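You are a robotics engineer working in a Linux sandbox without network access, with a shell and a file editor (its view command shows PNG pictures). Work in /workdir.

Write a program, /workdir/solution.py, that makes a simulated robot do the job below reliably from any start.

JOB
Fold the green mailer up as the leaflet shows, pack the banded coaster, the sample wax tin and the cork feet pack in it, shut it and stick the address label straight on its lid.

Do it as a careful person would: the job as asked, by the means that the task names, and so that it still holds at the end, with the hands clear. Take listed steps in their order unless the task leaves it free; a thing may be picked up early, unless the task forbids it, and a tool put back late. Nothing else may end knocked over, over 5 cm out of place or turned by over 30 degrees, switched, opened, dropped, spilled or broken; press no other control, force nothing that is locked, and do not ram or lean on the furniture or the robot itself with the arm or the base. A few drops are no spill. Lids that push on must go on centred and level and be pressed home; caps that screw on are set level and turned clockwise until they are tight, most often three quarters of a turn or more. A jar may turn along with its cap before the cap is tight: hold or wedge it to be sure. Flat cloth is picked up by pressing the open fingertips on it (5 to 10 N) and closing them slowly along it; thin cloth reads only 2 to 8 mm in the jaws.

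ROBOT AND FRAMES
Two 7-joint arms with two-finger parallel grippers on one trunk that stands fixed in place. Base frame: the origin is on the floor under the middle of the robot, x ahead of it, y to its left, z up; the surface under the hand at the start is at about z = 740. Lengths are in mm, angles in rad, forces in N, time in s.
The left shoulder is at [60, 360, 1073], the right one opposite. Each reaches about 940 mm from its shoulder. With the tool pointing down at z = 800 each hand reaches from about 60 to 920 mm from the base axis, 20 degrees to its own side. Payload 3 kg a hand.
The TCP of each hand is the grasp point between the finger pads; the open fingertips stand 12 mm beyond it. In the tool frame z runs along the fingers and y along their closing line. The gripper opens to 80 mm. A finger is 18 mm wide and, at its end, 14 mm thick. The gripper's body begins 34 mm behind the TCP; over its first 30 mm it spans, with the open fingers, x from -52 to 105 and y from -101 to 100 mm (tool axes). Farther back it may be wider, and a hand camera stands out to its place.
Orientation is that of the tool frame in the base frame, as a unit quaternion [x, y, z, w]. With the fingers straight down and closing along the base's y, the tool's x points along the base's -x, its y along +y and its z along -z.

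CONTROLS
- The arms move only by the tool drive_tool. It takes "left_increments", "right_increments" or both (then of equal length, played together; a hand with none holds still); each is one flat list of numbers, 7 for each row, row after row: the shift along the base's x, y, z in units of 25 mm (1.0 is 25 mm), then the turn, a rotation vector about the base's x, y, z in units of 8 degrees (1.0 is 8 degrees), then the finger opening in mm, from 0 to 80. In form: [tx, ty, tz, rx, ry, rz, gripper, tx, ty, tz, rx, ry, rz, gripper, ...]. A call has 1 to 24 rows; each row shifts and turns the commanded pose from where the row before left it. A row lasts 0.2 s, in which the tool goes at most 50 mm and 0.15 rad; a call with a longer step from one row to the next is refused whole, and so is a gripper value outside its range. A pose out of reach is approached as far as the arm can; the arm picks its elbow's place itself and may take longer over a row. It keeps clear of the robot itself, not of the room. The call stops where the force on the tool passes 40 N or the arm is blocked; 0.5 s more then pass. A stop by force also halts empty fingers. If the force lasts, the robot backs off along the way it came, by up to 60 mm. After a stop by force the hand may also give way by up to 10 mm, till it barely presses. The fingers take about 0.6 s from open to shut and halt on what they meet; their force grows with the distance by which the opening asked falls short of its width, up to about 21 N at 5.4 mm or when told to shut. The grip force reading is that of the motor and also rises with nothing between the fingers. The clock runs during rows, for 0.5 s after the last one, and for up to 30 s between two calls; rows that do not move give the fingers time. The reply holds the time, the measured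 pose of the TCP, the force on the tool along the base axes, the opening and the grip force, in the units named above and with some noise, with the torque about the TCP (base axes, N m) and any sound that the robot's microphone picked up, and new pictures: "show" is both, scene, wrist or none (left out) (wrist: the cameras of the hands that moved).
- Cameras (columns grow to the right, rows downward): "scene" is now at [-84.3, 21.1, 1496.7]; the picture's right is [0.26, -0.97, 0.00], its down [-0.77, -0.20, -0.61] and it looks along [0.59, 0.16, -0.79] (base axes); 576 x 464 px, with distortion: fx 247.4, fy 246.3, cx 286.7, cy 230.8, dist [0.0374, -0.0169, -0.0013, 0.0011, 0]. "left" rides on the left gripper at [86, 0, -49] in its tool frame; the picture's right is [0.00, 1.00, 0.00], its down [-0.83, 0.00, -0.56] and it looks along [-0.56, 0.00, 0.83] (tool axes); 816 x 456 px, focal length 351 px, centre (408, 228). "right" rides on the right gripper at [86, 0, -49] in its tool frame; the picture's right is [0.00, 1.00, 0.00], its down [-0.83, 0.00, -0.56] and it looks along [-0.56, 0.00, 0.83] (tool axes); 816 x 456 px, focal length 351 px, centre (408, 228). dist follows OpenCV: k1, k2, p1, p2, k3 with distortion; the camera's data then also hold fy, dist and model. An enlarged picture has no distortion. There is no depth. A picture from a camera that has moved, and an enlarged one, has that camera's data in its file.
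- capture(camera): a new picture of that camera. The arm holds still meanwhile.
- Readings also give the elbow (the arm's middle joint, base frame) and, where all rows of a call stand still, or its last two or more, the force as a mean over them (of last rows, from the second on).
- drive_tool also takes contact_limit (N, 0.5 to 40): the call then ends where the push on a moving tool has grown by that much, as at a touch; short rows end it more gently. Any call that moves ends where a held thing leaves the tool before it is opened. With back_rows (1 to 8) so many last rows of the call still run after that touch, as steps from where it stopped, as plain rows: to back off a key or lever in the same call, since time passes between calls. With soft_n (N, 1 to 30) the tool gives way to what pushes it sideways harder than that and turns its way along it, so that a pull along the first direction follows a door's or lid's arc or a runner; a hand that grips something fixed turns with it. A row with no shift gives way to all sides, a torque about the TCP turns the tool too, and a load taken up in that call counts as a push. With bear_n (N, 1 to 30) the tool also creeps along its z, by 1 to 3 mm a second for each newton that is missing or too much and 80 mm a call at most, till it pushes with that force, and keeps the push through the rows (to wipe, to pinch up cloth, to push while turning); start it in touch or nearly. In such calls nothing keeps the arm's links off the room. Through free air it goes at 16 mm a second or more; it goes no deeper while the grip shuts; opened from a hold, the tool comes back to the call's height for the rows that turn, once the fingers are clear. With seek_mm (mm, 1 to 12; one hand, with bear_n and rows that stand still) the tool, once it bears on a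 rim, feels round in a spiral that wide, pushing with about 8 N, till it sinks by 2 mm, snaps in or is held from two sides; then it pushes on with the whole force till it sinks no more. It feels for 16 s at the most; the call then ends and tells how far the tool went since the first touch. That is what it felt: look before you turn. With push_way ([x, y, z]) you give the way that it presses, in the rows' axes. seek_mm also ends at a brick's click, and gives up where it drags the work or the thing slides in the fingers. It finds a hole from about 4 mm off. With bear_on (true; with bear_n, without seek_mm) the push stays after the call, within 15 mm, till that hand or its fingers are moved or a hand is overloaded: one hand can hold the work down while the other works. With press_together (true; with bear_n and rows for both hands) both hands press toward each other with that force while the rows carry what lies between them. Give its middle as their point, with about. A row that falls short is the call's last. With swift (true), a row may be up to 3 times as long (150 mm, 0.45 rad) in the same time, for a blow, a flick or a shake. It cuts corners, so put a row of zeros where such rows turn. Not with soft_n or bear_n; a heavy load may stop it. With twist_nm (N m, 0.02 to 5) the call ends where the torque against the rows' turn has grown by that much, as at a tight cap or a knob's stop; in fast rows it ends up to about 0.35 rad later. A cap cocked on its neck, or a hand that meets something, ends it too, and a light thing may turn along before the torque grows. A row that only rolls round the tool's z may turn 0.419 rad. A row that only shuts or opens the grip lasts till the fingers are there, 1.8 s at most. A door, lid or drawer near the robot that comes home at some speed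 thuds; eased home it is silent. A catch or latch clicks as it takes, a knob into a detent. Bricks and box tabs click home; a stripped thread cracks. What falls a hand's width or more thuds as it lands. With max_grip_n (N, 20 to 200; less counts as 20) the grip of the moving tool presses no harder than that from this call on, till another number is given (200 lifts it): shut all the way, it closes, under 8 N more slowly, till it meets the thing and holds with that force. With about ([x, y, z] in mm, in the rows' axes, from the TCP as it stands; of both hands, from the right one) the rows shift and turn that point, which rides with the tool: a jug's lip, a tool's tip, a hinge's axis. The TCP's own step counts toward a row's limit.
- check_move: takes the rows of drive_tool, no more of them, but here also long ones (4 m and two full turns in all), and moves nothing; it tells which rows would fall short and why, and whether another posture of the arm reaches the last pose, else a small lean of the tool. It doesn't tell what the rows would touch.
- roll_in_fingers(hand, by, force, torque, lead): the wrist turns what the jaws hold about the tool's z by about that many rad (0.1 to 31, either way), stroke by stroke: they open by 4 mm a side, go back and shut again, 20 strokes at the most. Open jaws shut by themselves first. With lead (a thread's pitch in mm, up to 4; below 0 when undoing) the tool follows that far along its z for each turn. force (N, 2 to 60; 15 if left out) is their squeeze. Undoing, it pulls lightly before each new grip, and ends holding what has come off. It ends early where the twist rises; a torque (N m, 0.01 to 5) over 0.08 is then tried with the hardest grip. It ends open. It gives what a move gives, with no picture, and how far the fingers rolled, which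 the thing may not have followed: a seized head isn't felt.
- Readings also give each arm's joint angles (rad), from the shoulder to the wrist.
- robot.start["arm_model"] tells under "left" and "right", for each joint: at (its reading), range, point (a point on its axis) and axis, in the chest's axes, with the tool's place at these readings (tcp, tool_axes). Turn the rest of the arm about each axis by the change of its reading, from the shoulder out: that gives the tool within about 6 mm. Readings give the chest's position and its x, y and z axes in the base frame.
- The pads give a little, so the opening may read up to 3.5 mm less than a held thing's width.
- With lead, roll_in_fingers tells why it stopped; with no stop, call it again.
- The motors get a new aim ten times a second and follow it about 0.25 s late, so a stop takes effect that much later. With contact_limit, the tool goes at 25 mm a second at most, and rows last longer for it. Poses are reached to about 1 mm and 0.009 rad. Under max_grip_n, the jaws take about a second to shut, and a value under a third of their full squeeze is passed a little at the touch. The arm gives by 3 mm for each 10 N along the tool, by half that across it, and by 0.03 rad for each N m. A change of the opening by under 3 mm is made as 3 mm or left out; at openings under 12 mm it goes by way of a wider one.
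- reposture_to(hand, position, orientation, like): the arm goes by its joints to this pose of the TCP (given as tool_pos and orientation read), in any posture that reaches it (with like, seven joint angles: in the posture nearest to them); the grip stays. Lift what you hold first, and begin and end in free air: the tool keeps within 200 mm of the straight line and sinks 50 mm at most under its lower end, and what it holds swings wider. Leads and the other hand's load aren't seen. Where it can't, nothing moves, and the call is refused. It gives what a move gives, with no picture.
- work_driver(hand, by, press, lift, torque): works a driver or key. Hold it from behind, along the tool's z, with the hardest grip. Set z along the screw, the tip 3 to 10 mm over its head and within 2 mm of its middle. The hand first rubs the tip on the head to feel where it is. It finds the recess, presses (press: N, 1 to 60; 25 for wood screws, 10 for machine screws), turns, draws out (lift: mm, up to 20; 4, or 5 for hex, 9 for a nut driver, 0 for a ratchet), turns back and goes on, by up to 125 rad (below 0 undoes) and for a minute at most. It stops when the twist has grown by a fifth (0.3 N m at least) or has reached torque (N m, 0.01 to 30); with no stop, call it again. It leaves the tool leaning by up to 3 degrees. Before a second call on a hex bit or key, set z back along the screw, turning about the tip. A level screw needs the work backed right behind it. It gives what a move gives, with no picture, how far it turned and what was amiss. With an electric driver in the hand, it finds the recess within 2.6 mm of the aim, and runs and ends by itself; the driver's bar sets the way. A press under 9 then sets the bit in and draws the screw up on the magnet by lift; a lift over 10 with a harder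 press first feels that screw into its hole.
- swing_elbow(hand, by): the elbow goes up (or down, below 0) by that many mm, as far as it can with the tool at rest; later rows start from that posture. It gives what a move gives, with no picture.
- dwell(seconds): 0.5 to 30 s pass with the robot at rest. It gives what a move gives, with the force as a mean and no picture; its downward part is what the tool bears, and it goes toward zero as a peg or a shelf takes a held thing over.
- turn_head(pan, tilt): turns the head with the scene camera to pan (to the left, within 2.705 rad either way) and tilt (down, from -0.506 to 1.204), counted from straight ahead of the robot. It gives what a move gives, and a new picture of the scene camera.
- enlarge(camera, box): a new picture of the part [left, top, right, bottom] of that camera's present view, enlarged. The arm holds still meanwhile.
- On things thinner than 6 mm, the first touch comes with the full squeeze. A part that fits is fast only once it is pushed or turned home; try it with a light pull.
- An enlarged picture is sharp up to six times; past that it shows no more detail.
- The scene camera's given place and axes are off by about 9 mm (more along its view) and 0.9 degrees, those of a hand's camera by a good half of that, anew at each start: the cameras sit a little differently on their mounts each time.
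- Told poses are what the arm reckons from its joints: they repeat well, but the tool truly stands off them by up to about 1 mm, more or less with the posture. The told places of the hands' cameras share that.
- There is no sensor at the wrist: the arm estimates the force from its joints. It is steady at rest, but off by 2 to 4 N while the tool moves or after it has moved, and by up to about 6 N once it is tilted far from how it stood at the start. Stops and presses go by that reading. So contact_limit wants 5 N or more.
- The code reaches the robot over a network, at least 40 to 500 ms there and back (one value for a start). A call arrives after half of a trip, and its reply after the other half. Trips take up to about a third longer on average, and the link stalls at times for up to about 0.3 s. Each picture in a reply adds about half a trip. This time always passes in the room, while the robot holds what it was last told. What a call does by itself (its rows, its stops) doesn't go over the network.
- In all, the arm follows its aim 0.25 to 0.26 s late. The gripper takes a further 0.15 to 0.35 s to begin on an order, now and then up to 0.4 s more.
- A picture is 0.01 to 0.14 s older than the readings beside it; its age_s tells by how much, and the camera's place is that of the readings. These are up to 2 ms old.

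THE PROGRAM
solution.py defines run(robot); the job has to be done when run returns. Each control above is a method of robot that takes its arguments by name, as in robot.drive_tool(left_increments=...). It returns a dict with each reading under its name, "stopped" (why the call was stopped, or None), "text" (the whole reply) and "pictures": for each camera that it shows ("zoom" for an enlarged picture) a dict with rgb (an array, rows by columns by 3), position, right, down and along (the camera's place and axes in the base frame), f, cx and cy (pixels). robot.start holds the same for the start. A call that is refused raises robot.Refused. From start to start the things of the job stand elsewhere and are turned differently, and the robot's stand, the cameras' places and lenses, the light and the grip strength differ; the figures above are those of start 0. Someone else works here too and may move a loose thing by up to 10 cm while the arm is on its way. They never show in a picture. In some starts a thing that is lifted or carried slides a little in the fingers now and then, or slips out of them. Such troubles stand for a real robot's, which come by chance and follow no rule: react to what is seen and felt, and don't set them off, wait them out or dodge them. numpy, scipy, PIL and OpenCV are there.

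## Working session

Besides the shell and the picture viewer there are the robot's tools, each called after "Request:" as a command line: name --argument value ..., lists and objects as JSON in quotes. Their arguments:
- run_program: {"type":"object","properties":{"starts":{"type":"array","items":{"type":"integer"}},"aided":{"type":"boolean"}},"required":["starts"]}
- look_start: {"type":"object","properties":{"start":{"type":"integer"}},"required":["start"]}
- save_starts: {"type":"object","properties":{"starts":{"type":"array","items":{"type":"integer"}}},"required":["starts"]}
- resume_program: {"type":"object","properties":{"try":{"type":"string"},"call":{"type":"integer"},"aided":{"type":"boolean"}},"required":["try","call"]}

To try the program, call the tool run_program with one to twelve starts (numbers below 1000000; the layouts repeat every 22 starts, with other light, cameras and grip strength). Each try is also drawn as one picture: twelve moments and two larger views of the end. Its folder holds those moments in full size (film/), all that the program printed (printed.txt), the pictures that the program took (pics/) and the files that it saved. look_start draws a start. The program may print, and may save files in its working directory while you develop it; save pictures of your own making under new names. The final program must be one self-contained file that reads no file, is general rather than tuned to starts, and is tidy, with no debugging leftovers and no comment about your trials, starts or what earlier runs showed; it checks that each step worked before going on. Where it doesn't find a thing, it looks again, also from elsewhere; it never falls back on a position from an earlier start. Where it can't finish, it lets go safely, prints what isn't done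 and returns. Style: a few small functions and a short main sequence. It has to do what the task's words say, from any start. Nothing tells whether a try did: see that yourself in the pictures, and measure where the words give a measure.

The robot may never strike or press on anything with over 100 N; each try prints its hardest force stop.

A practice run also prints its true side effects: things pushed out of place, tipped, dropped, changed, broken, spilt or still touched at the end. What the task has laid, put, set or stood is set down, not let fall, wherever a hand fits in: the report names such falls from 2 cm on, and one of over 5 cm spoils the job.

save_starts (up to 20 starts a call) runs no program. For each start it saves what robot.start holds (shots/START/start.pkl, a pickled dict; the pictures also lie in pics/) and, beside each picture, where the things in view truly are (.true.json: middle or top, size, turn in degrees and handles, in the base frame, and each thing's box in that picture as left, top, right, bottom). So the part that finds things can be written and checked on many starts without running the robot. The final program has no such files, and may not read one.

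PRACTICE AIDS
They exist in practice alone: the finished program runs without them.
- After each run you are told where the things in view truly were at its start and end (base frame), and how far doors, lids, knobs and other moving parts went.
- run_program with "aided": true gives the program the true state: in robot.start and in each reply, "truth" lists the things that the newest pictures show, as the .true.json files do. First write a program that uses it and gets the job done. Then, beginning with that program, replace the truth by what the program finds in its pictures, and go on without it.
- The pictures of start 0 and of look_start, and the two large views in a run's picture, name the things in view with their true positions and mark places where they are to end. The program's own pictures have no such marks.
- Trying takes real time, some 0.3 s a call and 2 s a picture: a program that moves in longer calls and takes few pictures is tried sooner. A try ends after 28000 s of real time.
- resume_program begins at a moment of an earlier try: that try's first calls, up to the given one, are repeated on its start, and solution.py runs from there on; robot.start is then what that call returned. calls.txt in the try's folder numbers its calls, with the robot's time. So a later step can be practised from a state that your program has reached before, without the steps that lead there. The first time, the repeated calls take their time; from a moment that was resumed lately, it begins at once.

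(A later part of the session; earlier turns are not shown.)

```bash
cd /workdir; ls; ls dev; cat dev/lib1.py
```

```text
dev
pics
runs
shots
solution.py
start0
arm.py
cal.py
data.py
e1.py
e2.py
e3.py
e4.py
e5.py
e6.py
f1.py
f2.py
f3.py
f4.py
f5.py
g1.py
g2.py
g3.py
geo.py
h1.py
h2.py
i1.py
i2.py
i3.py
i4.py
i5.py
i6.py
i7.py
i8.py
j1.py
j2.py
j3.py
k0.py
k1.py
k2.py
k3.py
k4.py
k5.py
k6.py
k7.py
k8.py
k9.py
kin.py
last.sh
lay.py
lib0.py
lib1.py
mk.sh
plan.py
rect.py
sheet.py
st.py
survey.py
t1.py
vs.py
import numpy as np, cv2, pickle, sys
from scipy.spatial.transform import Rotation as Rot
from PIL import Image
np.set_printoptions(precision=1, suppress=True, linewidth=200)
def V(*a): return np.array(a, float)
def unit(v): v=np.asarray(v,float); return v/np.linalg.norm(v)
def frame(z, x):
    z=unit(z); x=np.asarray(x,float); x=unit(x-z*(x@z)); return np.column_stack([x,np.cross(z,x),z])
def rot(axis, deg): return Rot.from_rotvec(unit(axis)*np.radians(deg)).as_matrix()
def sin(a): return np.sin(np.radians(a))
def cos(a): return np.cos(np.radians(a))
def lerp(a,b,t): return np.asarray(a,float)*(1-t)+np.asarray(b,float)*t
HANDS=('left','right'); HAND={1:'right',-1:'left'}
UP=V(0,0,1)
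class Abort(Exception): pass
def run(robot):
    g=Rig(robot)
    try: main(g)
    except Abort: g.look('ABORT',name='abort')
class Rig:
    strict=True
    def __init__(s, robot):
        sys.stdout=open('log.txt','w',buffering=1)
        s.robot=robot; s.r=robot.start if 'time' in robot.start else robot.dwell(seconds=0.5); s.grip={h:float(np.clip(s.r[h+'_grip_width'],0,80)) for h in HANDS}
        for h in HANDS:
            if s.grip[h]<5: s.grip[h]=0.
        s.n=0; s.things={}; s.cmd={h:s.pose(h) for h in HANDS}; s.calls=0
        s.note(s.r); s.calls=0
        st=dict(s.r,arm_model=robot.start.get('arm_model') or ARM_MODEL); s.arms={S:Arm(st,S) for S in (-1,1)}
        if s.r['time']>0: s.snap('scene'); s.calls=1+('time' not in robot.start)
    def note(s,r):
        s.calls+=1
        if 'time' in r: s.r=r
        s.n+=1
        for x in r.get('truth') or []: s.things[x['name'].replace('green mailer ','')]=dict(x,t=s.n)
        return r
    def pose(s,h): return V(*s.r[h+'_tool_pos']), Rot.from_quat(s.r[h+'_orientation']).as_matrix()
    def force(s,h): return V(*s.r[h+'_contact_force'])
    def width(s,h): return s.r[h+'_grip_width']
    def rows(s,h,way,step,turn):
        p,R=s.cmd[h]; g=s.grip[h]; out=[]
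        for w in way:
            q=p if w[0] is None else np.asarray(w[0],float); Q=R if len(w)<2 or w[1] is None else w[1]
            g=g if len(w)<3 or w[2] is None else w[2]
            rv=Rot.from_matrix(Q@R.T).as_rotvec()
            n=max(1,int(np.ceil(max(np.linalg.norm(q-p)/step,np.linalg.norm(rv)/turn))))
            out+=[[*((q-p)/n/25),*(np.degrees(rv)/n/8),g]]*n
            p,R=q,Q
        s.grip[h]=g; s.cmd[h]=(p,R)
        return out
    def go(s,ways,step=45,turn=0.14,**kw):
        rows={HAND.get(h,h):s.rows(HAND.get(h,h),w,step,turn) for h,w in ways.items() if w}
        n=max(map(len,rows.values()))
        for h in rows: rows[h]+=[[0]*6+[s.grip[h]]]*(n-len(rows[h]))
        for i in range(0,n,24):
            a={h+'_increments':[float(x) for r in rows[h][i:i+24] for x in r] for h in rows}
            r=s.note(s.robot.drive_tool(**a,**kw))
            extra=[l for l in r['text'].split('\n') if not l.startswith(('time','left_','right_','chest','head','left joints','right joints','stops so','truth'))]
            if extra: print('NOTE',s.calls,[e[:150] for e in extra])
            if any('out of reach' in e for e in extra):
                print('JOINTS',s.r['left_joint angles'],s.r['right_joint angles'])
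                if s.strict: raise Abort
            if r['stopped']:
                if s.strict and 'contact_limit' not in kw: raise Abort
                for h in rows: s.cmd[h]=s.pose(h)
                break
        for h in rows:
            e=s.pose(h)[0]-s.cmd[h][0]; a=np.degrees(Rot.from_matrix(s.pose(h)[1]@s.cmd[h][1].T).magnitude())
            if np.linalg.norm(e)>10 or a>4: print('SHORT',h,e,round(a),np.round(s.r[h+'_joint angles'],2))
            if np.linalg.norm(e)>16 or a>8 or (np.linalg.norm(e)>3 and np.linalg.norm(s.force(h))<6): s.cmd[h]=s.pose(h)
        return r
    def home(s,S,pose,swivel=45):
        h=HAND[S]; q,e=s.arms[S].posture(pose[0],pose[1],swivel)
        s.note(s.robot.reposture_to(hand=h,position=[float(x) for x in pose[0]],orientation=[float(x) for x in Rot.from_matrix(pose[1]).as_quat()],like=[float(x) for x in q])); s.cmd[h]=pose[:2]
        print('home',h,q.round(2).tolist(),round(e),np.round(s.r[h+'_joint angles'],2).tolist())
    def elbow(s,S,want=58):
        h=HAND[S]; arm=s.arms[S]; q=V(*s.r[h+'_joint angles']); P,_,p,R=arm.fk(q); now=np.degrees(arm.swivel(P)[0])
        if abs(now-want)<12: return
        for w in np.linspace(now,want,8): q=arm.ik(p,R,q,w)[0]
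        p,R=s.cmd[h]
        try: s.note(s.robot.reposture_to(hand=h,position=[float(x) for x in p],orientation=[float(x) for x in Rot.from_matrix(R).as_quat()],like=[float(x) for x in q]))
        except s.robot.Refused: print('REFUSED')
        print('elbow',h,round(now),s.swivels())
    def swivels(s): return [round(np.degrees(a.swivel(a.fk(V(*s.r[HAND[S]+'_joint angles']))[0])[0])) for S,a in s.arms.items()]
    def snap(s,cam,name=None,box=None):
        r=s.note(s.robot.enlarge(camera=cam,box=box) if box else s.robot.capture(camera=cam))
        pic=r['pictures']['zoom' if box else cam]
        if name:
            Image.fromarray(pic['rgb']).save(name+'.png'); pickle.dump(pic,open(name+'.pkl','wb'))
        return pic
    def angles(s):
        for w,k in (('back wall','left back ear'),('back wall','right back ear'),('front wall','left front ear'),('front wall','right front ear')):
            e=s.things.get(k)
            if e and e['t']==s.n and s.things.get(w,{}).get('t')!=s.n and s.things['green mailer']['tilt']<2:
                a=V(*e['axis']); a*=np.sign(a[2]); a=rot(UP,-s.things['green mailer']['yaw'])@a; s.things[w]=dict(now=np.degrees(np.arctan2(a[2],a[1]*(1 if 'back' in w else -1))),t=s.n)
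        return ' '.join(''.join(w[0] for w in k.split()).upper()+'=%.0f'%v['now'] for k,v in sorted(s.things.items()) if 'now' in v and v['t']==s.n and abs(v['now'])>0.7)
    def look(s,tag,M=np.eye(3),name=None):
        if name:
            p=s.r_pic=s.snap('scene'); 
        s.snap('scene') if not name else s.zoom(name)
        t=s.things['green mailer']
        print('#%d'%s.calls,tag,'|',s.angles(),'|',[int(x) for x in t['centre']],t['yaw'],t['tilt'],'L',M.T@s.force('left'),s.width('left'),'R',M.T@s.force('right'),s.width('right'),'sw',s.swivels(),'\t\t\tJ',s.r['left_joint angles'],s.r['right_joint angles'])
    def zoom(s,name,half=75):
        p=s.r_pic; d=V(*s.things['green mailer']['centre'])+V(0,0,70)-p['position']; z=d@p['along']
        x,y=p['cx']+p['f']*(d@p['right'])/z,p['cy']+p['f']*(d@p['down'])/z
        r=s.note(s.robot.enlarge(camera='scene',box=[int(x-half*1.24),int(y-half),int(x+half*1.24),int(y+half)]))
        s.shots=getattr(s,'shots',0)+1
        im=r['pictures']['zoom']['rgb'].copy(); cv2.putText(im,name,(5,22),0,0.7,(255,255,0),2)
        Image.fromarray(im).save('z%02d.png'%s.shots)
class Box:
    """frame on the table; side=-1 mirrors u"""
    def __init__(s,c,yaw,side=1,M=None):
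        s.c=V(c[0],c[1],740 if M is None else c[2]); s.yaw=yaw; s.M=rot(UP,yaw) if M is None else M; s.side=side; s.A=s.M@np.diag([side,1,1])
    def on(s,side): return Box(s.c,s.yaw,side,s.M)
    def tipped(s,rho,u=-172):
        Q=rot(-s.side*s.M[:,1],rho); p=s.at(u,0,0); return Box(p+Q@(s.c-p),s.yaw,s.side,Q@s.M)
    def at(s,*p): return s.c+s.A@V(*p)
    def pose(s,p,z,x,grip=None): return s.at(*p),frame(s.A@V(*z),s.A@V(*x)),grip
    def tip(s,p,z,x,grip=None): return s.pose(V(*p)-12*unit(z),z,x,grip)
def true_box(g):
    t=g.things['green mailer']; n=t['t']
    A=[(0,0)]; B=[t['centre'][:2]]
    for k,a in {'left outer wall':(-103.2,0),'right outer wall':(103.2,0),'front wall':(0,-63.8),'back wall':(0,63.8)}.items():
        x=g.things.get(k)
        if x and x['t']==n and 'pivot' in x: A.append(a); B.append(x['pivot'][:2])
    A=np.array(A,float); B=np.array(B,float); a=A-A.mean(0); b=B-B.mean(0); yaw=t['yaw']
    if len(A)>2: yaw=np.clip(np.degrees(np.arctan2((a[:,0]*b[:,1]-a[:,1]*b[:,0]).sum(),(a*b).sum())),yaw-0.5,yaw+0.5)
    if t['tilt']>2: return Box(V(*t['centre'])-rot(UP,yaw)[:,1]*63.8*(1-cos(t['tilt'])),yaw)
    return Box(B.mean(0)-rot(UP,yaw)[:2,:2]@A.mean(0),yaw)
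DN=(0,0,-1); OUT=(1,0,0); IN=(-1,0,0); FRONT=(0,-1,0); BACK=(0,1,0)
STILL=[(None,)]
def along(i): return V(0,cos(i),-sin(i))       # tool direction at inclination i, pointing away from the robot
def ori(a,b,psi):
    z=-unit(V(np.tan(np.radians(a)),np.tan(np.radians(b)),1)); return z,V(cos(psi),-sin(psi),0)   # psi 0: camera outward, 90: toward the robot
def earpose(b,wall,th,h,r,a,bk,psi,sg=1,off=15,up=0):
    w=V(0,sg*cos(wall),sin(wall)); f=V(0,-sg*sin(wall),cos(wall)); e=V(1,0,0)*cos(th)+f*sin(th); n=V(1,0,0)*sin(th)-f*cos(th)
    z,x=ori(a,bk,psi)
    return b.tip(V(99.8,sg*63.8,1.45)+h*w+r*e+off*n-up*z,z,x,0)
BH=V(0,63.8,1.45)
def wall_grip(b,u,incl,tilt=0,grip=0,dv=0,dz=0):
    hinge=BH-127.6*along(tilt)+V(u,dv,dz)
    return b.pose(hinge-57*along(incl),along(incl),OUT,grip)
class Rolled:
    """the box tipped about its far side crease, so that this side rises"""
    def __init__(s,b,rho): s.b=b; s.Q=rot((0,-1,0),rho); s.p=V(-172,0,0)
    def pose(s,p,z,x,grip=None): return s.b.pose(s.p+s.Q@(V(*p)-s.p),s.Q@V(*z),s.Q@V(*x),grip)
    def pt(s,p): return s.p+s.Q@(V(*p)-s.p)
def inner(b,C,a,w,v=0):
    """tip centre of the inner finger at C=(u,z); lean a outward"""
    z=V(-sin(a),0,-cos(a)); y=V(cos(a),0,-sin(a))
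    return b.tip(V(C[0],v,C[1])+(w/2+7)*y,z,FRONT,w)

ARM_MODEL={'left': {'at': [0.02251, -0.51714, -0.01833, 2.57995, -0.01012, 1.07896, 0.01187], 'range': [[-2.86234, 2.86234], [-1.72788, 1.72788], [-2.86234, 2.86234], [0.10472, 3.03687], [-2.86234, 2.86234], [-0.57596, 3.12414], [-3.64774, 2.07694]], 'point': [[60.0, 360.0, 0.0], [60.0, 360.0, 0.0], [-96.2, 363.5, 274.7], [-24.5, 363.4, 315.5], [352.9, 359.9, 206.8], [352.9, 359.9, 206.8], [440.9, 358.9, 99.7]], 'axis': [[0.0, 0.0, -1.0], [0.0225, 0.9997, 0.0], [0.4942, -0.0111, -0.8693], [0.0066, 0.9999, -0.009], [-0.8813, 0.0101, 0.4724], [0.0113, 0.9999, -0.0001], [0.0001, 0.0001, 1.0]], 'slides': [False, False, False, False, False, False, False], 'tcp': [440.9, 358.9, -0.3], 'tool_axes': [[-1.0, -0.0005, 0.0001], [-0.0005, 1.0, -0.0001], [-0.0001, -0.0001, -1.0]]}, 'right': {'at': [0.40823, 0.44733, 0.08133, 1.41564, -0.03665, 1.28002, 0.49236], 'range': [[-2.86234, 2.86234], [-1.72788, 1.72788], [-2.86234, 2.86234], [0.10472, 3.03687], [-2.86234, 2.86234], [-0.57596, 3.12414], [-3.64774, 2.07694]], 'point': [[60.0, -360.0, 0.0], [60.0, -360.0, 0.0], [185.4, -305.7, 284.9], [250.8, -270.1, 249.3], [597.3, -87.8, 218.3], [597.3, -87.8, 218.3], [674.9, -46.2, 111.3]], 'axis': [[0.0, 0.0, 1.0], [-0.3971, 0.9178, 0.0], [0.397, 0.1717, 0.9016], [-0.4629, 0.8857, 0.0351], [0.8444, 0.4527, -0.2866], [-0.4725, 0.8813, 0.0], [0.0, 0.0, -1.0]], 'slides': [False, False, False, False, False, False, False], 'tcp': [674.9, -46.2, 11.3], 'tool_axes': [[-1.0, 0.0002, 0.0], [0.0002, 1.0, 0.0], [0.0, 0.0, -1.0]]}}
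class Arm:
    def __init__(s,start,S):
        m=start['arm_model'][HAND[S]]; c=V(*start['chest position']); A=np.array(start['chest axes']).T; s.S=S
        s.at=V(*m['at']); s.P=np.array(m['point'])@A.T+c; s.A=np.array([unit(A@a) for a in m['axis']]); s.lo,s.hi=np.array(m['range']).T
        s.tcp=A@m['tcp']+c; s.T=Rot.from_matrix(A@np.array(m['tool_axes']).T).as_matrix()
    def fk(s,q):
        R=np.eye(3); t=np.zeros(3); P=[]; A=[]
        for p,a,Q in zip(s.P,s.A,Rot.from_rotvec(s.A*(q-s.at)[:,None]).as_matrix()):
            P.append(R@p+t); A.append(R@a); t=t+R@(p-Q@p); R=R@Q
        return np.array(P),np.array(A),R@s.tcp+t,R@s.T
    def swivel(s,P):
        n=unit(P[5]-P[1]); out=unit(np.cross(n,UP))*s.S; e=P[3]-P[1]
        return np.arctan2(e@out,e@np.cross(out,n)*s.S),n
    def ik(s,p,R,q,swivel=None,n=60):
        q=np.array(q,float)
        for _ in range(n):
            P,A,t,T=s.fk(q); e=np.r_[(p-t)/300,Rot.from_matrix(R@T.T).as_rotvec()]; J=np.vstack([np.cross(A,t-P).T/300,A.T])
            if swivel is not None:
                a,ax=s.swivel(P); e=np.r_[e,0.1*(np.radians(swivel)-a)]; J=np.vstack([J,0.1*s.S*np.r_[A[:3]@ax,0,0,0,0]])
            d=J.T@np.linalg.solve(J@J.T+1e-4*np.eye(len(e)),e); q=np.clip(q+d*min(1,0.3/max(1e-9,abs(d).max())),s.lo,s.hi)
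            if abs(d).max()<1e-3: break
        return q,np.linalg.norm(e)*300
    def posture(s,p,R,swivel):
        best=None
        for q0 in ((-0.4,0.6,1.0,2.2,-0.5,1,-0.8),(1.2,-0.6,-0.6,2.5,-0.4,1,-0.8)):
            for j7 in (-2.4,0.6):
                q=np.array(q0)*V(s.S,1,s.S,1,s.S,1,1); q[6]=j7; q,e=s.ik(p,R,q,swivel)
                cost=e+max(abs(q[0]),abs(q[2]))+abs(q[4])
                if best is None or cost<best[0]: best=cost,q,e
        return best[1:]
```

```bash
cd /workdir; cat dev/st.py; echo ------; cat dev/k8.py; echo -----; cat dev/mk.sh dev/last.sh dev/sheet.py
```

```text
def lean(a): return (-sin(a),0,-cos(a))
def fw_hold(h,fw=88,grip=0,up=0,u=64,a=0):
    Q=rot((-1,0,0),fw-90); z=Q@V(*lean(a))
    return h.pose(V(u,-63.8,1.45)+Q@V(0,0,50)-up*z,z,Q@V(*OUT),grip)
def take_fw(g,h,fw=78):
    g.go({h.side:[fw_hold(h,fw,50,90)]}); g.elbow(h.side); g.go({h.side:[fw_hold(h,fw,50),fw_hold(h,fw,0)]},step=20)
def leave_fw(g,h,fw=78):
    g.go({h.side:[(None,None,44),(None,),(None,),fw_hold(h,fw,44,90)]},step=20)
def park(h): return h.pose((240,-30,260),DN,(1,-1,0))
def tip_up(g,h,rho,u=-172,fw=78): g.go({-h.side:[fw_hold(h.tipped(rho*k/3,u).on(-h.side),fw) for k in (1,2,3)]},step=10)
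def ears(g,b,S,st):
    tip_up(g,b.on(S),(7,14,22)); h=b.on(S).tipped(22); st('tipped','tipped')
    F=lambda th,r=45,up=0: earpose(h,88,th,42,r,20,0,30,-1,14,up)
    g.go({S:[F(-12,38,100)]}); g.elbow(S); g.go({S:[F(-12,38)]+[F(t) for t in (15,40,65,90,115,135,149)]},step=12); st('F149','F149'); g.note(g.robot.dwell(seconds=4))
    g.go({S:[F(t) for t in (120,90,65)]+[F(65,up=70)]},step=20); st('rel')
    B=lambda th,psi,a,bk,r,up=0,wall=72: earpose(h,wall,th,36,r,a,bk,psi,1,15,up)
    p=B(-25,0,27,-15,52,wall=66); out=lambda du,dz=0: (p[0]+h.A@V(du,0,dz),p[1],0)
    g.go({S:[h.pose((195,10,130),lean(27),OUT),out(42,50),out(38)]}); g.elbow(S); g.go({S:[out(20)]},step=12); st('behind','behind')
    for a in ((0,0,27,-15,52),(30,10,27,-15,52),(60,35,22,-12,50),(90,55,20,-8,48),(120,60,20,-5,46),(138,60,20,-5,46),(154,60,20,-5,46)):
        g.go({S:[B(*a)]},step=12)
    st('B152','B152')
    g.note(g.robot.dwell(seconds=4))
    g.go({S:[B(t,60,20,-5,46) for t in (130,100,65)]+[B(65,60,20,-5,46,80)]},step=20); st('rel','ears')
def flap_up(g,b,S,st,piv=-172):
    h=b.on(S); hold=lambda r: fw_hold(h.tipped(r,piv).on(-S))
    def tip(rho,ow,d=120,a=15,w=0): return inner(h,(h.A.T@(h.tipped(rho,piv).at(103.2+d*cos(ow)+9*sin(ow),0,1.5+d*sin(ow)-9*cos(ow))-h.c))[::2],a,w,-5)
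    g.go({S:[inner(h,(215,230),8,0,-5),inner(h,(245,200),8,0,-5)]}); g.elbow(S)
    g.go({S:[inner(h,(238,132),15,0,-5)]},step=15); st('by','by')
    for rho,ow in ((22,5),(21,20),(16,35),(8,50),(0,65),(0,80),(0,90)):
        g.go({S:[tip(rho,ow)],-S:[hold(rho)]},step=12)
    st('flap90')
def ear_edge(s,d):
    """(v,z) of the back ear's sloped top edge, s from its crease, with the wall leaning out by d"""
    h=62-0.52*(s-35); return V(63.8+h*sin(d)-s*cos(d),1.45+h*cos(d)+s*sin(d))
PUSH=dict(push_way=[0,0,-1])
def press_ear(g,h,st):
    S=h.side; at=lambda d,up=0: h.tip((98+d*0.4,ear_edge(48,d)[0]-9,ear_edge(48,d)[1]+up),lean(-3),FRONT,0)
    g.go({S:[at(24,90)]}); g.elbow(S); g.go({S:[at(24,12)]},step=20); g.go({S:[at(d) for d in (24,18,12,6,0,-2)]},step=5); st('carried')
    g.go({S:STILL*8},bear_n=27,bear_on=True,**PUSH); st('pressed')
def span(h,dv=0,up=0,t=16,w=80,u=106):
    """outer edge of the back fingertip on the back ear's slope"""
    y=V(0,cos(t),sin(t)); return h.tip(V(u,22+dv,59.5+up)-(w/2+14)*y,(0,sin(t),-cos(t)),OUT,w)
def hold_walls(g,o,st):
    S=o.side
    g.go({S:[span(o,-30,70)]}); g.elbow(S); g.go({S:[span(o,-30,22)]},step=10); g.go({S:[span(o,-12,20),span(o,-2,12),span(o,0,3)]},step=6); st('span')
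    g.go({S:STILL*8},bear_n=22,**PUSH); st('both')
    g.go({S:[span(o,0,3,7,75)]+STILL*4},step=2,bear_n=22,bear_on=True,**PUSH); st('lid back','lid back')
def flap_tip(h,ow,a,low=14,into=1.5):
    z=V(-sin(a),-cos(a)); y=V(cos(a),-sin(a)); e=V(cos(ow),sin(ow)); n=V(sin(ow),-cos(ow)); E=V(103.2,1.45)+139*e+1.45*n
    return inner(h,E+low*(z if ow+a<90 else -e)+(7-into)*y,a,0,-5)
def lift_flap(g,h,st,piv,rho,fw):
    """from the tipped box; ends with the box flat and the flap upright"""
    S=h.side; T=lambda r: h.tipped(r,piv)
    g.go({S:[flap_tip(T(rho),0,rho+8,-70,-10)]}); g.elbow(S); g.go({S:[flap_tip(T(rho),0,rho+8,24,-12)]},step=20); st('by','by')
    for r,ow,a in ((rho,0,12),(rho,12,15),(rho*.75,28,15),(rho*.4,46,15),(0,65,15),(0,76,15),(0,84,15),(0,91,15)):
        g.go({S:[flap_tip(T(r),ow,a+r,16,3)],-S:[fw_hold(T(r).on(-S),fw)]},step=8); st(ow)
def roll_wall(g,h,st,midway=lambda:0):
    S=h.side
    def roll(phi,a,w): return inner(h,(100-48*sin(phi)+5*cos(phi),72+48*cos(phi)+5*sin(phi)),a,w,-5)
    for a in ((25,20,40),(50,20,70),(75,20,70),(95,15,66),(115,8,58),(130,0,52)):
        g.go({S:[roll(*a)]},step=10); st(a[0])
    P=lambda w,z,a=0: h.tip((104.7-max(w,9.5)/2,0,z),lean(a),FRONT,w)
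    g.go({S:[P(48,44),P(44,40),P(40,36),P(36,32),P(32,30),P(28,29),P(24,29),P(20,29)]},step=5); st('w20')
    midway()
    g.go({S:[P(7.5,30)]+STILL*4},step=5); st('w7')
    g.go({S:STILL*14},bear_n=29,**PUSH); st('f')
    g.go({S:[(None,None,14)]+STILL*10},bear_n=29,**PUSH); st('f14')
    g.go({S:[(None,None,26),(None,),h.tip((99,0,110),DN,FRONT,26)]},step=15); st('off','off')
def edge(b,phi,press,incl=87,dz=0.8,d=0,o=70,U=45):
    z=along(incl); n=V(0,sin(incl),cos(incl)); E=BH-(194-press)*along(phi)+V(U,0,dz)
    return b.pose(E+(d-12)*z+o/2*n,z,OUT,o)
def lift(g,h,st):
    S=h.side; o=h.on(-S); z=rot(UP,-45)@along(120); x=V(-1,-1,0); hand=HAND[S]
    g.home(-S,o.tip((220,100,220),DN,(1,-1,0),0)); g.home(S,edge(h,0,-6,dz=150))
    g.go({S:[edge(h,0,-6,dz=20)],-S:[o.tip((20,170,80),z,x,0),o.tip((0,150,20),z,x,0)]}); g.go({-S:[o.tip((0,150,9),z,x,0)],S:[edge(h,0,-6)]},step=4)
    g.go({-S:STILL*3},bear_n=27,bear_on=True,**PUSH)
    g.go({S:STILL*3},bear_n=6,**PUSH)
    p=1
    while p<12:
        g.go({S:[edge(h,0,p)]},step=1.5,bear_n=6,**PUSH)
        if g.width(hand)>70.75: break
        p+=1.2
    st('push %.1f'%p); p+=1; p0=p; ws=[]
    for a in (1.5,5,11,18,26,34):
        g.go({S:[edge(h,a,p)]},step=8); ws.append(g.width(hand))
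        if g.width(hand)<70.12: break
        p+=np.clip((71.1-g.width(hand))*2,-0.5,1.5)
    st('top %s'%ws)
    g.go({S:[edge(h,a-4,p-6),edge(h,a-6,-25)]},step=11); st('rel')
    T=lambda phi,p,incl,dz=0: edge(h,phi,p,incl,dz)
    g.cmd[hand]=g.pose(hand)
    g.go({S:[T(0,-16,72,25)]},step=20); g.go({S:[T(0,-14,72,5)]},step=8); g.go({S:STILL*3},bear_n=5,**PUSH)
    p=p0-1
    while p<p0+12:
        g.go({S:[T(0,p,72,5)]},step=3,bear_n=5,**PUSH)
        if g.width(hand)>70.5: break
        p+=1.5
    st('push %.1f'%p)
    g.go({S:[T(a,p+dp,i,5) for a,dp,i in ((5,0.5,72),(12,1.5,70),(20,3,64),(28,5,58),(36,8,56),(42,12,56))]},step=8)
    g.go({S:[edge(h,42,p+12,56,5,o=40),wall_grip(h,45,58,47,40)]},step=5); st('in')
    g.go({S:[(None,None,0)]}); st('grip')
def roll_over(g,h,st):
    S=h.side; o=h.on(-S); z=rot(UP,-45)@along(120); x=V(-1,-1,0); U=45; down=dict(bear_n=10,**PUSH); hand=HAND[S]
    W=lambda t,i,dv=0,dz=0: wall_grip(h,U,i,t,dv=dv,dz=dz)
    g.go({S:[W(60,66,2),W(75,80,2)]},step=11)
    g.go({-S:[o.tip((30,175,80),z,x),o.tip((280,150,220),DN,(1,-1,0))]}); st('off')
    dv=-35; g.go({S:[W(78,97,dv,1)]},step=11)
    g.go({S:STILL*8},**down); st('pin')
    g.go({S:[W(t,i,dv) for t,i in ((90,101),(102,106),(114,111),(126,115))]},step=6,**down)
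    for _ in range(3):
        p,R=g.cmd[hand]=g.pose(hand); F=h.A.T@(p+57*R[:,2]-h.c); t=180-np.degrees(np.arcsin(min(1,(F[2]-1)/127.6))); dv=F[1]-63.8+127.6*cos(t); st('t=%.0f dv=%.0f'%(t,dv))
        if t>134: break
        g.go({S:[W(137,115,dv)]+STILL*3},step=6,**down)
    g.go({S:STILL*20},**down); st('limit'); g.cmd[hand]=g.pose(hand)
    g.go({S:[W(122,112,dv,3),W(105,100,dv,6),W(90,85,dv/2,8),W(75,78,0,6)]},step=11); st(75)
    g.go({S:[W(55,80,0,3),W(35,85,0,2),W(15,90,0,0),W(0,90,0,-1)]},step=11); st('down')
    g.go({S:[W(0,105,0,-1),W(0,121,0,-1)]+STILL*20},step=8); st('FW120')
    g.go({S:[W(0,100),W(0,72),(None,None,56),(None,),h.pose(V(45,-63.8,0)-150*along(72),along(72),OUT)]},step=15); st('free')
------
def main(g):
    b=true_box(g); M=b.M
    def st(tag,name=None): g.look(tag,M,name)
    S=-1; h=b.on(S); o=b.on(-S)
    g.home(-1,g.pose("left"),50); g.go({-1:[park(h)]}); g.home(-1,inner(h,(230,250),0,0))
    take_fw(g,o,87); st('held'); b=true_box(g); h=b.on(S)
    tip_up(g,h,26,-104.7,87); st('tipped')
    lift_flap(g,h,st,-104.7,26,87); b=true_box(g); h=b.on(S)
    roll_wall(g,h,st)
    leave_fw(g,o,87); g.go({1:[park(o)],-1:[park(h)]}); st('done','done')
-----
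#!/bin/bash
# usage: mk.sh files...
cat "$@" > /workdir/solution.py
#!/bin/bash
for d in $(ls -d /workdir/runs/* | tail -${1:-1}); do echo $d; cut -f1 $d/log.txt | cut -c1-${2:-220}; done
import sys,glob,numpy as np
from PIL import Image
d=sorted(glob.glob('/workdir/runs/*'))[-int(sys.argv[1]) if len(sys.argv)>1 else -1]
pat=sys.argv[2] if len(sys.argv)>2 else 'z*.png'
fs=sorted(glob.glob(d+'/'+pat)); n=len(fs); c=min(n,3 if n!=4 else 2) if n<=9 else 4
ims=[Image.open(f) for f in fs]; w=480 if c<4 else 400; h=int(w*max(i.height/i.width for i in ims))
S=Image.new('RGB',(c*w,h*((n+c-1)//c)))
for k,i in enumerate(ims): S.paste(i.resize((w,int(w*i.height/i.width)),Image.LANCZOS),(k%c*w,k//c*h))
S.save('/workdir/pics/sheet.png')
```

```bash
cd /workdir; cat dev/k9.py; ls runs | tail -8; dev/last.sh 1 200; echo; cut -f1 runs/080_start1/log.txt | cut -c1-200; python3 dev/sheet.py
```

```text
def main(g):
    b=true_box(g); M=b.M; o=b.on(-1); g.strict=False
    def say(r): g.note(r); print([l[:300] for l in r['text'].split('\n') if not l.startswith(('left_','right_','time','chest','head','stops','left joints','right joints'))],g.swivels(),g.r['left_joint angles'],g.r['left_elbow'])
    p,R=g.pose('left')
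    for dz in (0,30,60,100):
        try: g.home(-1,(p+V(0,0,dz),R),50); print('ok',dz); break
        except Exception as e: print(dz,e)
    g.home(-1,fw_hold(o,78,50,170))
    for up in (130,90,50):
        g.go({-1:[fw_hold(o,78,50,up)]}); print(up,g.swivels(),g.r['left_elbow'])
        for by in (-15,-40): say(g.robot.swing_elbow(hand='left',by=by))
076_start1
077_start1
078_start1
079_start1
080_start1
081_start1
082_start1
083_start1
/workdir/runs/083_start1
home left [1.76, -0.87, -1.58, 2.79, -1.65, 0.82, -0.23] 0 [1.76, -0.82, -1.58, 2.79, -1.63, 0.77, -0.23]
home left [1.4, -0.78, -1.22, 2.49, -0.81, 1.14, 0.51] 0 [1.43, -0.83, -1.23, 2.48, -0.85, 1.18, 0.54]
#7 held | BW=88 FW=87 LBE=80 LFE=85 LLW=-1 RFE=90 RIW=89 ROW=90 RWT=90 | [437, 82, 742] -102.0 0 L [-0.4 -1.2  0. ] 80.0 R [-1.1  1.3  2.5] 2.6 sw [48, 50] 
#9 tipped | BW=88 FW=87 LFE=85 LIW=1 LWT=1 RFE=90 RIW=89 ROW=90 RWT=90 | [434, 71, 787] -102.0 26 L [-0.3 -0.5 -0.3] 80.0 R [-1.1  0.7 -0.3] 2.6 sw [48, 52] 
#13 by | BW=88 FW=87 LBE=80 LIW=1 LWT=1 RFE=90 RIW=89 ROW=90 RWT=90 | [434, 71, 787] -102.0 26 L [-0.6 -1.  -0.1] 0.0 R [-1.  -0.3  0.8] 2.6 sw [48, 52] 
#15 0 | BW=88 FW=87 LBE=80 LIW=1 LOW=2 LWT=1 RFE=90 RIW=89 ROW=90 RWT=90 | [434, 71, 786] -102.0 26 L [-3.1 -0.3  1.7] 0.0 R [ 2.4  0.3 -0.6] 2.6 sw [50, 52] 
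#17 12 | BW=88 FW=87 LBE=80 LIW=5 LOW=9 LWT=5 RFE=90 RIW=89 ROW=90 RWT=90 | [434, 71, 787] -102.0 26 L [-2.3  0.3 -0.8] 0.0 R [ 0.9 -0.5 -2.1] 2.6 sw [53, 52] 
#19 28 | FW=88 LBE=80 LFE=85 LIW=9 LOW=19 LWT=10 RFE=90 RIW=89 ROW=90 RWT=90 | [435, 76, 776] -102.0 20 L [-3.3 -0.4  1.7] 0.0 R [ 3.5 -0.2  0.7] 2.6 sw [53, 50] 
#21 46 | FW=88 LFE=85 LIW=9 LLW=-1 LOW=38 LWT=10 RFE=90 RIW=89 ROW=90 RWT=90 | [436, 80, 760] -102.0 10 L [-2.3 -0.9  0.4] 0.0 R [ 1.3 -0.9  1.2] 2.5 sw [52, 48] 
#23 65 | FW=88 LFE=86 LIW=7 LLW=-1 LOW=59 LWT=7 RFE=90 RIW=89 ROW=90 RWT=90 | [437, 82, 742] -102.0 0 L [-1.5 -0.9  0.5] 0.0 R [2.5 0.7 1.5] 2.5 sw [51, 49] 
#25 76 | FW=88 LFE=88 LIW=6 LLW=-1 LOW=71 LWT=7 RFE=90 RIW=89 ROW=90 RWT=90 | [437, 83, 743] -102.0 1 L [-1.8 -1.6  1.4] 0.0 R [ 1.1 -0.6  0.7] 2.6 sw [50, 49] 
#27 84 | FW=88 LFE=88 LIW=6 LLW=-1 LOW=80 LWT=6 RFE=90 RIW=89 ROW=90 RWT=90 | [437, 82, 742] -102.0 0 L [-1.1 -1.8 -1.1] 0.0 R [ 0.3 -0.9  1.7] 2.5 sw [50, 49] 
#29 91 | FW=88 LFE=89 LIW=6 LLW=-1 LOW=87 LWT=6 RFE=90 RIW=89 ROW=90 RWT=90 | [437, 82, 742] -102.0 0 L [-0.7 -1.3 -1. ] 0.0 R [1.7 0.3 2.1] 2.5 sw [49, 49] 
#31 25 | FW=88 LFE=90 LIW=13 LLW=-1 LOW=90 LWT=15 RFE=90 RIW=89 ROW=90 RWT=90 | [437, 82, 742] -102.0 0 L [-0.3 -1.3  1.7] 40.0 R [1.9 0.6 1.6] 2.6 sw [53, 49] 
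#33 50 | FW=88 LFE=90 LIW=14 LLW=-1 LOW=90 LWT=35 RFE=90 RIW=89 ROW=90 RWT=90 | [437, 82, 742] -102.0 0 L [ 0.3 -0.5  3.2] 70.1 R [1.2 0.2 0.1] 2.6 sw [52, 49] 
#35 75 | BW=87 FW=87 LBE=90 LFE=90 LIW=13 LOW=90 LWT=56 RFE=90 RIW=89 ROW=90 RWT=90 | [437, 82, 742] -102.0 0 L [-2.1 -0.8  1.9] 69.9 R [2.5 0.  3. ] 2.6 sw [51, 49] 
#37 95 | BW=88 FW=87 LBE=90 LFE=90 LIW=11 LOW=90 LWT=78 RFE=90 RIW=89 ROW=90 RWT=90 | [437, 82, 742] -102.0 0 L [-0.4 -0.2  1.1] 66.0 R [-0.   0.6  1.4] 2.6 sw [47, 49] 
#39 115 | BW=88 FW=87 LBE=90 LFE=90 LIW=12 LOW=89 LWT=98 RFE=90 RIW=89 ROW=90 RWT=90 | [437, 82, 741] -102.0 0 L [ 0.6 -1.   2. ] 58.0 R [-1.7  2.   1.2] 2.6 sw [43, 49] 
#41 130 | BW=88 FW=87 LBE=90 LFE=90 LIW=29 LOW=89 LWT=98 RFE=90 RIW=89 ROW=90 RWT=90 | [437, 83, 742] -102.0 0 L [ 1.6 -0.8  1.5] 52.3 R [-0.8 -0.3  0.4] 2.6 sw [39, 49] 
#43 w20 | BW=88 FW=87 LBE=90 LFE=90 LIW=63 LOW=90 LWT=98 RFE=90 RIW=89 ROW=90 RWT=90 | [437, 83, 742] -102.0 0 L [1.6 1.7 2.1] 22.4 R [-0.5 -0.1  0.8] 2.6 sw [40, 49] 
#45 w7 | BW=88 FW=87 LBE=90 LFE=90 LIW=86 LOW=89 LWT=82 RFE=90 RIW=89 ROW=90 RWT=90 | [437, 84, 741] -102.0 0 L [ 3.5 -0.9  3.7] 17.0 R [-3.3  1.3 -0.1] 2.6 sw [40, 49] 
#47 f | BW=88 FW=87 LBE=90 LFE=90 LIW=90 LOW=90 LWT=78 RFE=90 RIW=89 ROW=90 RWT=90 | [437, 84, 741] -102.0 0 L [ 1.9 -4.6 27.5] 16.5 R [-2.7  1.5 -0.8] 2.6 sw [40, 49] 
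#49 f14 | BW=88 FW=87 LBE=90 LFE=90 LIW=90 LOW=89 LWT=79 RFE=90 RIW=89 ROW=90 RWT=90 | [437, 84, 741] -102.0 0 L [ 2.6 -2.8 26.7] 17.5 R [-4.6  2.   1.8] 2.6 sw [40, 49] 
SHORT left [  0.2   0.7 -15.5] 0 [ 2.1 -0.7 -1.8  2.5 -1.1  0.8  1. ]
#52 off | BW=88 FW=87 LBE=85 LFE=86 LIW=53 LLW=-1 LWT=56 RFE=90 RIW=89 ROW=90 RWT=90 | [437, 83, 742] -102.0 0 L [-0.3 -0.6  0.1] 26.5 R [-0.4 -0.5  0.5] 2.6 sw [38, 49] 
#56 done | FW=87 LFE=86 LIW=53 LLW=-1 LOW=51 LWT=56 RFE=90 RLW=-1 ROW=90 RWT=90 | [437, 82, 741] -102.0 0 L [ 0.3 -1.2 -0.8] 26.5 R [0.8 0.6 1.3] 44.1 sw [57, 53] 

#2 s | BW=91 FW=84 LBE=84 LFE=85 LWT=1 RBE=90 RFE=90 RIW=86 ROW=89 RWT=82 | [435, 80, 741] -102.0 0 L [-0.4 -0.6  5. ] 75.4 R [-4.2  1.6  1.6] 20.0 sw [-27, 40] 
[434.9  80.  740. ] -101.73472826272143 [96.9 -1.9 40.2]
NOTE 3 ['stopped in row 3 (left hand): the force on the tool passed its limit at 40 N (the readings are from after the stop); the commanded pose is now the mea']
{'stopped': 'stopped in row 3 (left hand): the force on the tool passed its limit at 40 N (the readings are from after the stop); the commanded pose is now the measured one', 'time': 246.1, 'head pan,
#4 w7 | BW=88 FW=83 LBE=81 LFE=85 LWT=1 RBE=90 RFE=90 RIW=111 ROW=90 RWT=69 | [437, 81, 742] -102.0 0 L [ 0.   0.8 -0.1] 75.4 R [-0.6  1.2  1.9] 9.1 sw [-27, 40] 
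{'stopped': None, 'time': 248.8, 'head pan, tilt': [0.086, 0.967], 'stops so far': '1, the hardest at 40 N'} ['time: 248.8', "right joints allow a turn about the tool's z of: [1.92, -5.411]", 'chest p
#6 f | BW=88 FW=84 LBE=81 LFE=85 LWT=1 RBE=90 RFE=90 RIW=103 ROW=90 RWT=77 | [437, 81, 741] -102.0 0 L [-0.2  0.1  0.1] 75.4 R [ 6.5 -0.5 27.3] 9.2 sw [-27, 39] 
NOTE 7 ['heard: click, click']
{'stopped': None, 'time': 251.5, 'head pan, tilt': [0.086, 0.967], 'heard': 'click, click', 'stops so far': '1, the hardest at 40 N'} ['time: 251.5', "right joints allow a turn about the tool's z of: 
#8 f | BW=88 FW=85 LBE=80 LFE=85 LWT=1 RBE=90 RFE=90 RIW=101 ROW=90 RWT=80 | [437, 81, 741] -102.0 0 L [0.  0.3 0. ] 75.4 R [ 6.6 -0.6 27.8] 9.3 sw [-27, 39] 
[98.3 -0.8 39.7]
{'stopped': None, 'time': 254.7, 'head pan, tilt': [0.086, 0.967], 'stops so far': '1, the hardest at 40 N'} ['time: 254.7', "right joints allow a turn about the tool's z of: [1.92, -5.411]", 'chest p
#10 f | BW=88 FW=87 LBE=80 LFE=85 LWT=1 RBE=90 RFE=90 RIW=89 ROW=90 RWT=90 | [437, 81, 741] -102.0 0 L [-0.6  0.1  0.1] 75.4 R [ 4.  -1.8 28.1] 14.3 sw [-27, 39] 
[97.  -0.9 35.5]
SHORT right [  0.3  -0.2 -14.5] 0 [-0.5  0.7  1.2  2.3 -1.1  0.8  1.7]
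#12 off | BW=88 FW=87 LBE=80 LFE=85 LWT=1 RBE=90 RFE=90 RIW=89 ROW=90 RWT=90 | [437, 81, 741] -102.0 0 L [ 0.1 -0.3 -0.2] 75.4 R [-2.1  0.3  0.3] 26.3 sw [-27, 38] 
#15 free | BW=88 FW=87 LBE=80 LFE=85 LLW=-1 RBE=90 RFE=90 RIW=89 ROW=90 RWT=90 | [437, 81, 741] -102.0 0 L [-0.6 -2.2 -0.9] 80.0 R [-0.3 -1.2  0.7] 26.3 sw [-20, 38] 
NOTE 16 ['right hand out of reach, approached as far as the arm can: row 10 (row 10: the arm would meet the other arm; short by 3.0 mm and 0.07 rad)']
JOINTS [1.559, 0.363, -1.307, 2.538, -2.128, -0.379, 0.754] [1.712, 0.677, -0.864, 2.037, 0.349, 0.963, 2.077]
SHORT right [ -4.  -12.1  -0.4] 20 [ 1.7  0.7 -0.9  2.   0.3  1.   2.1]
```

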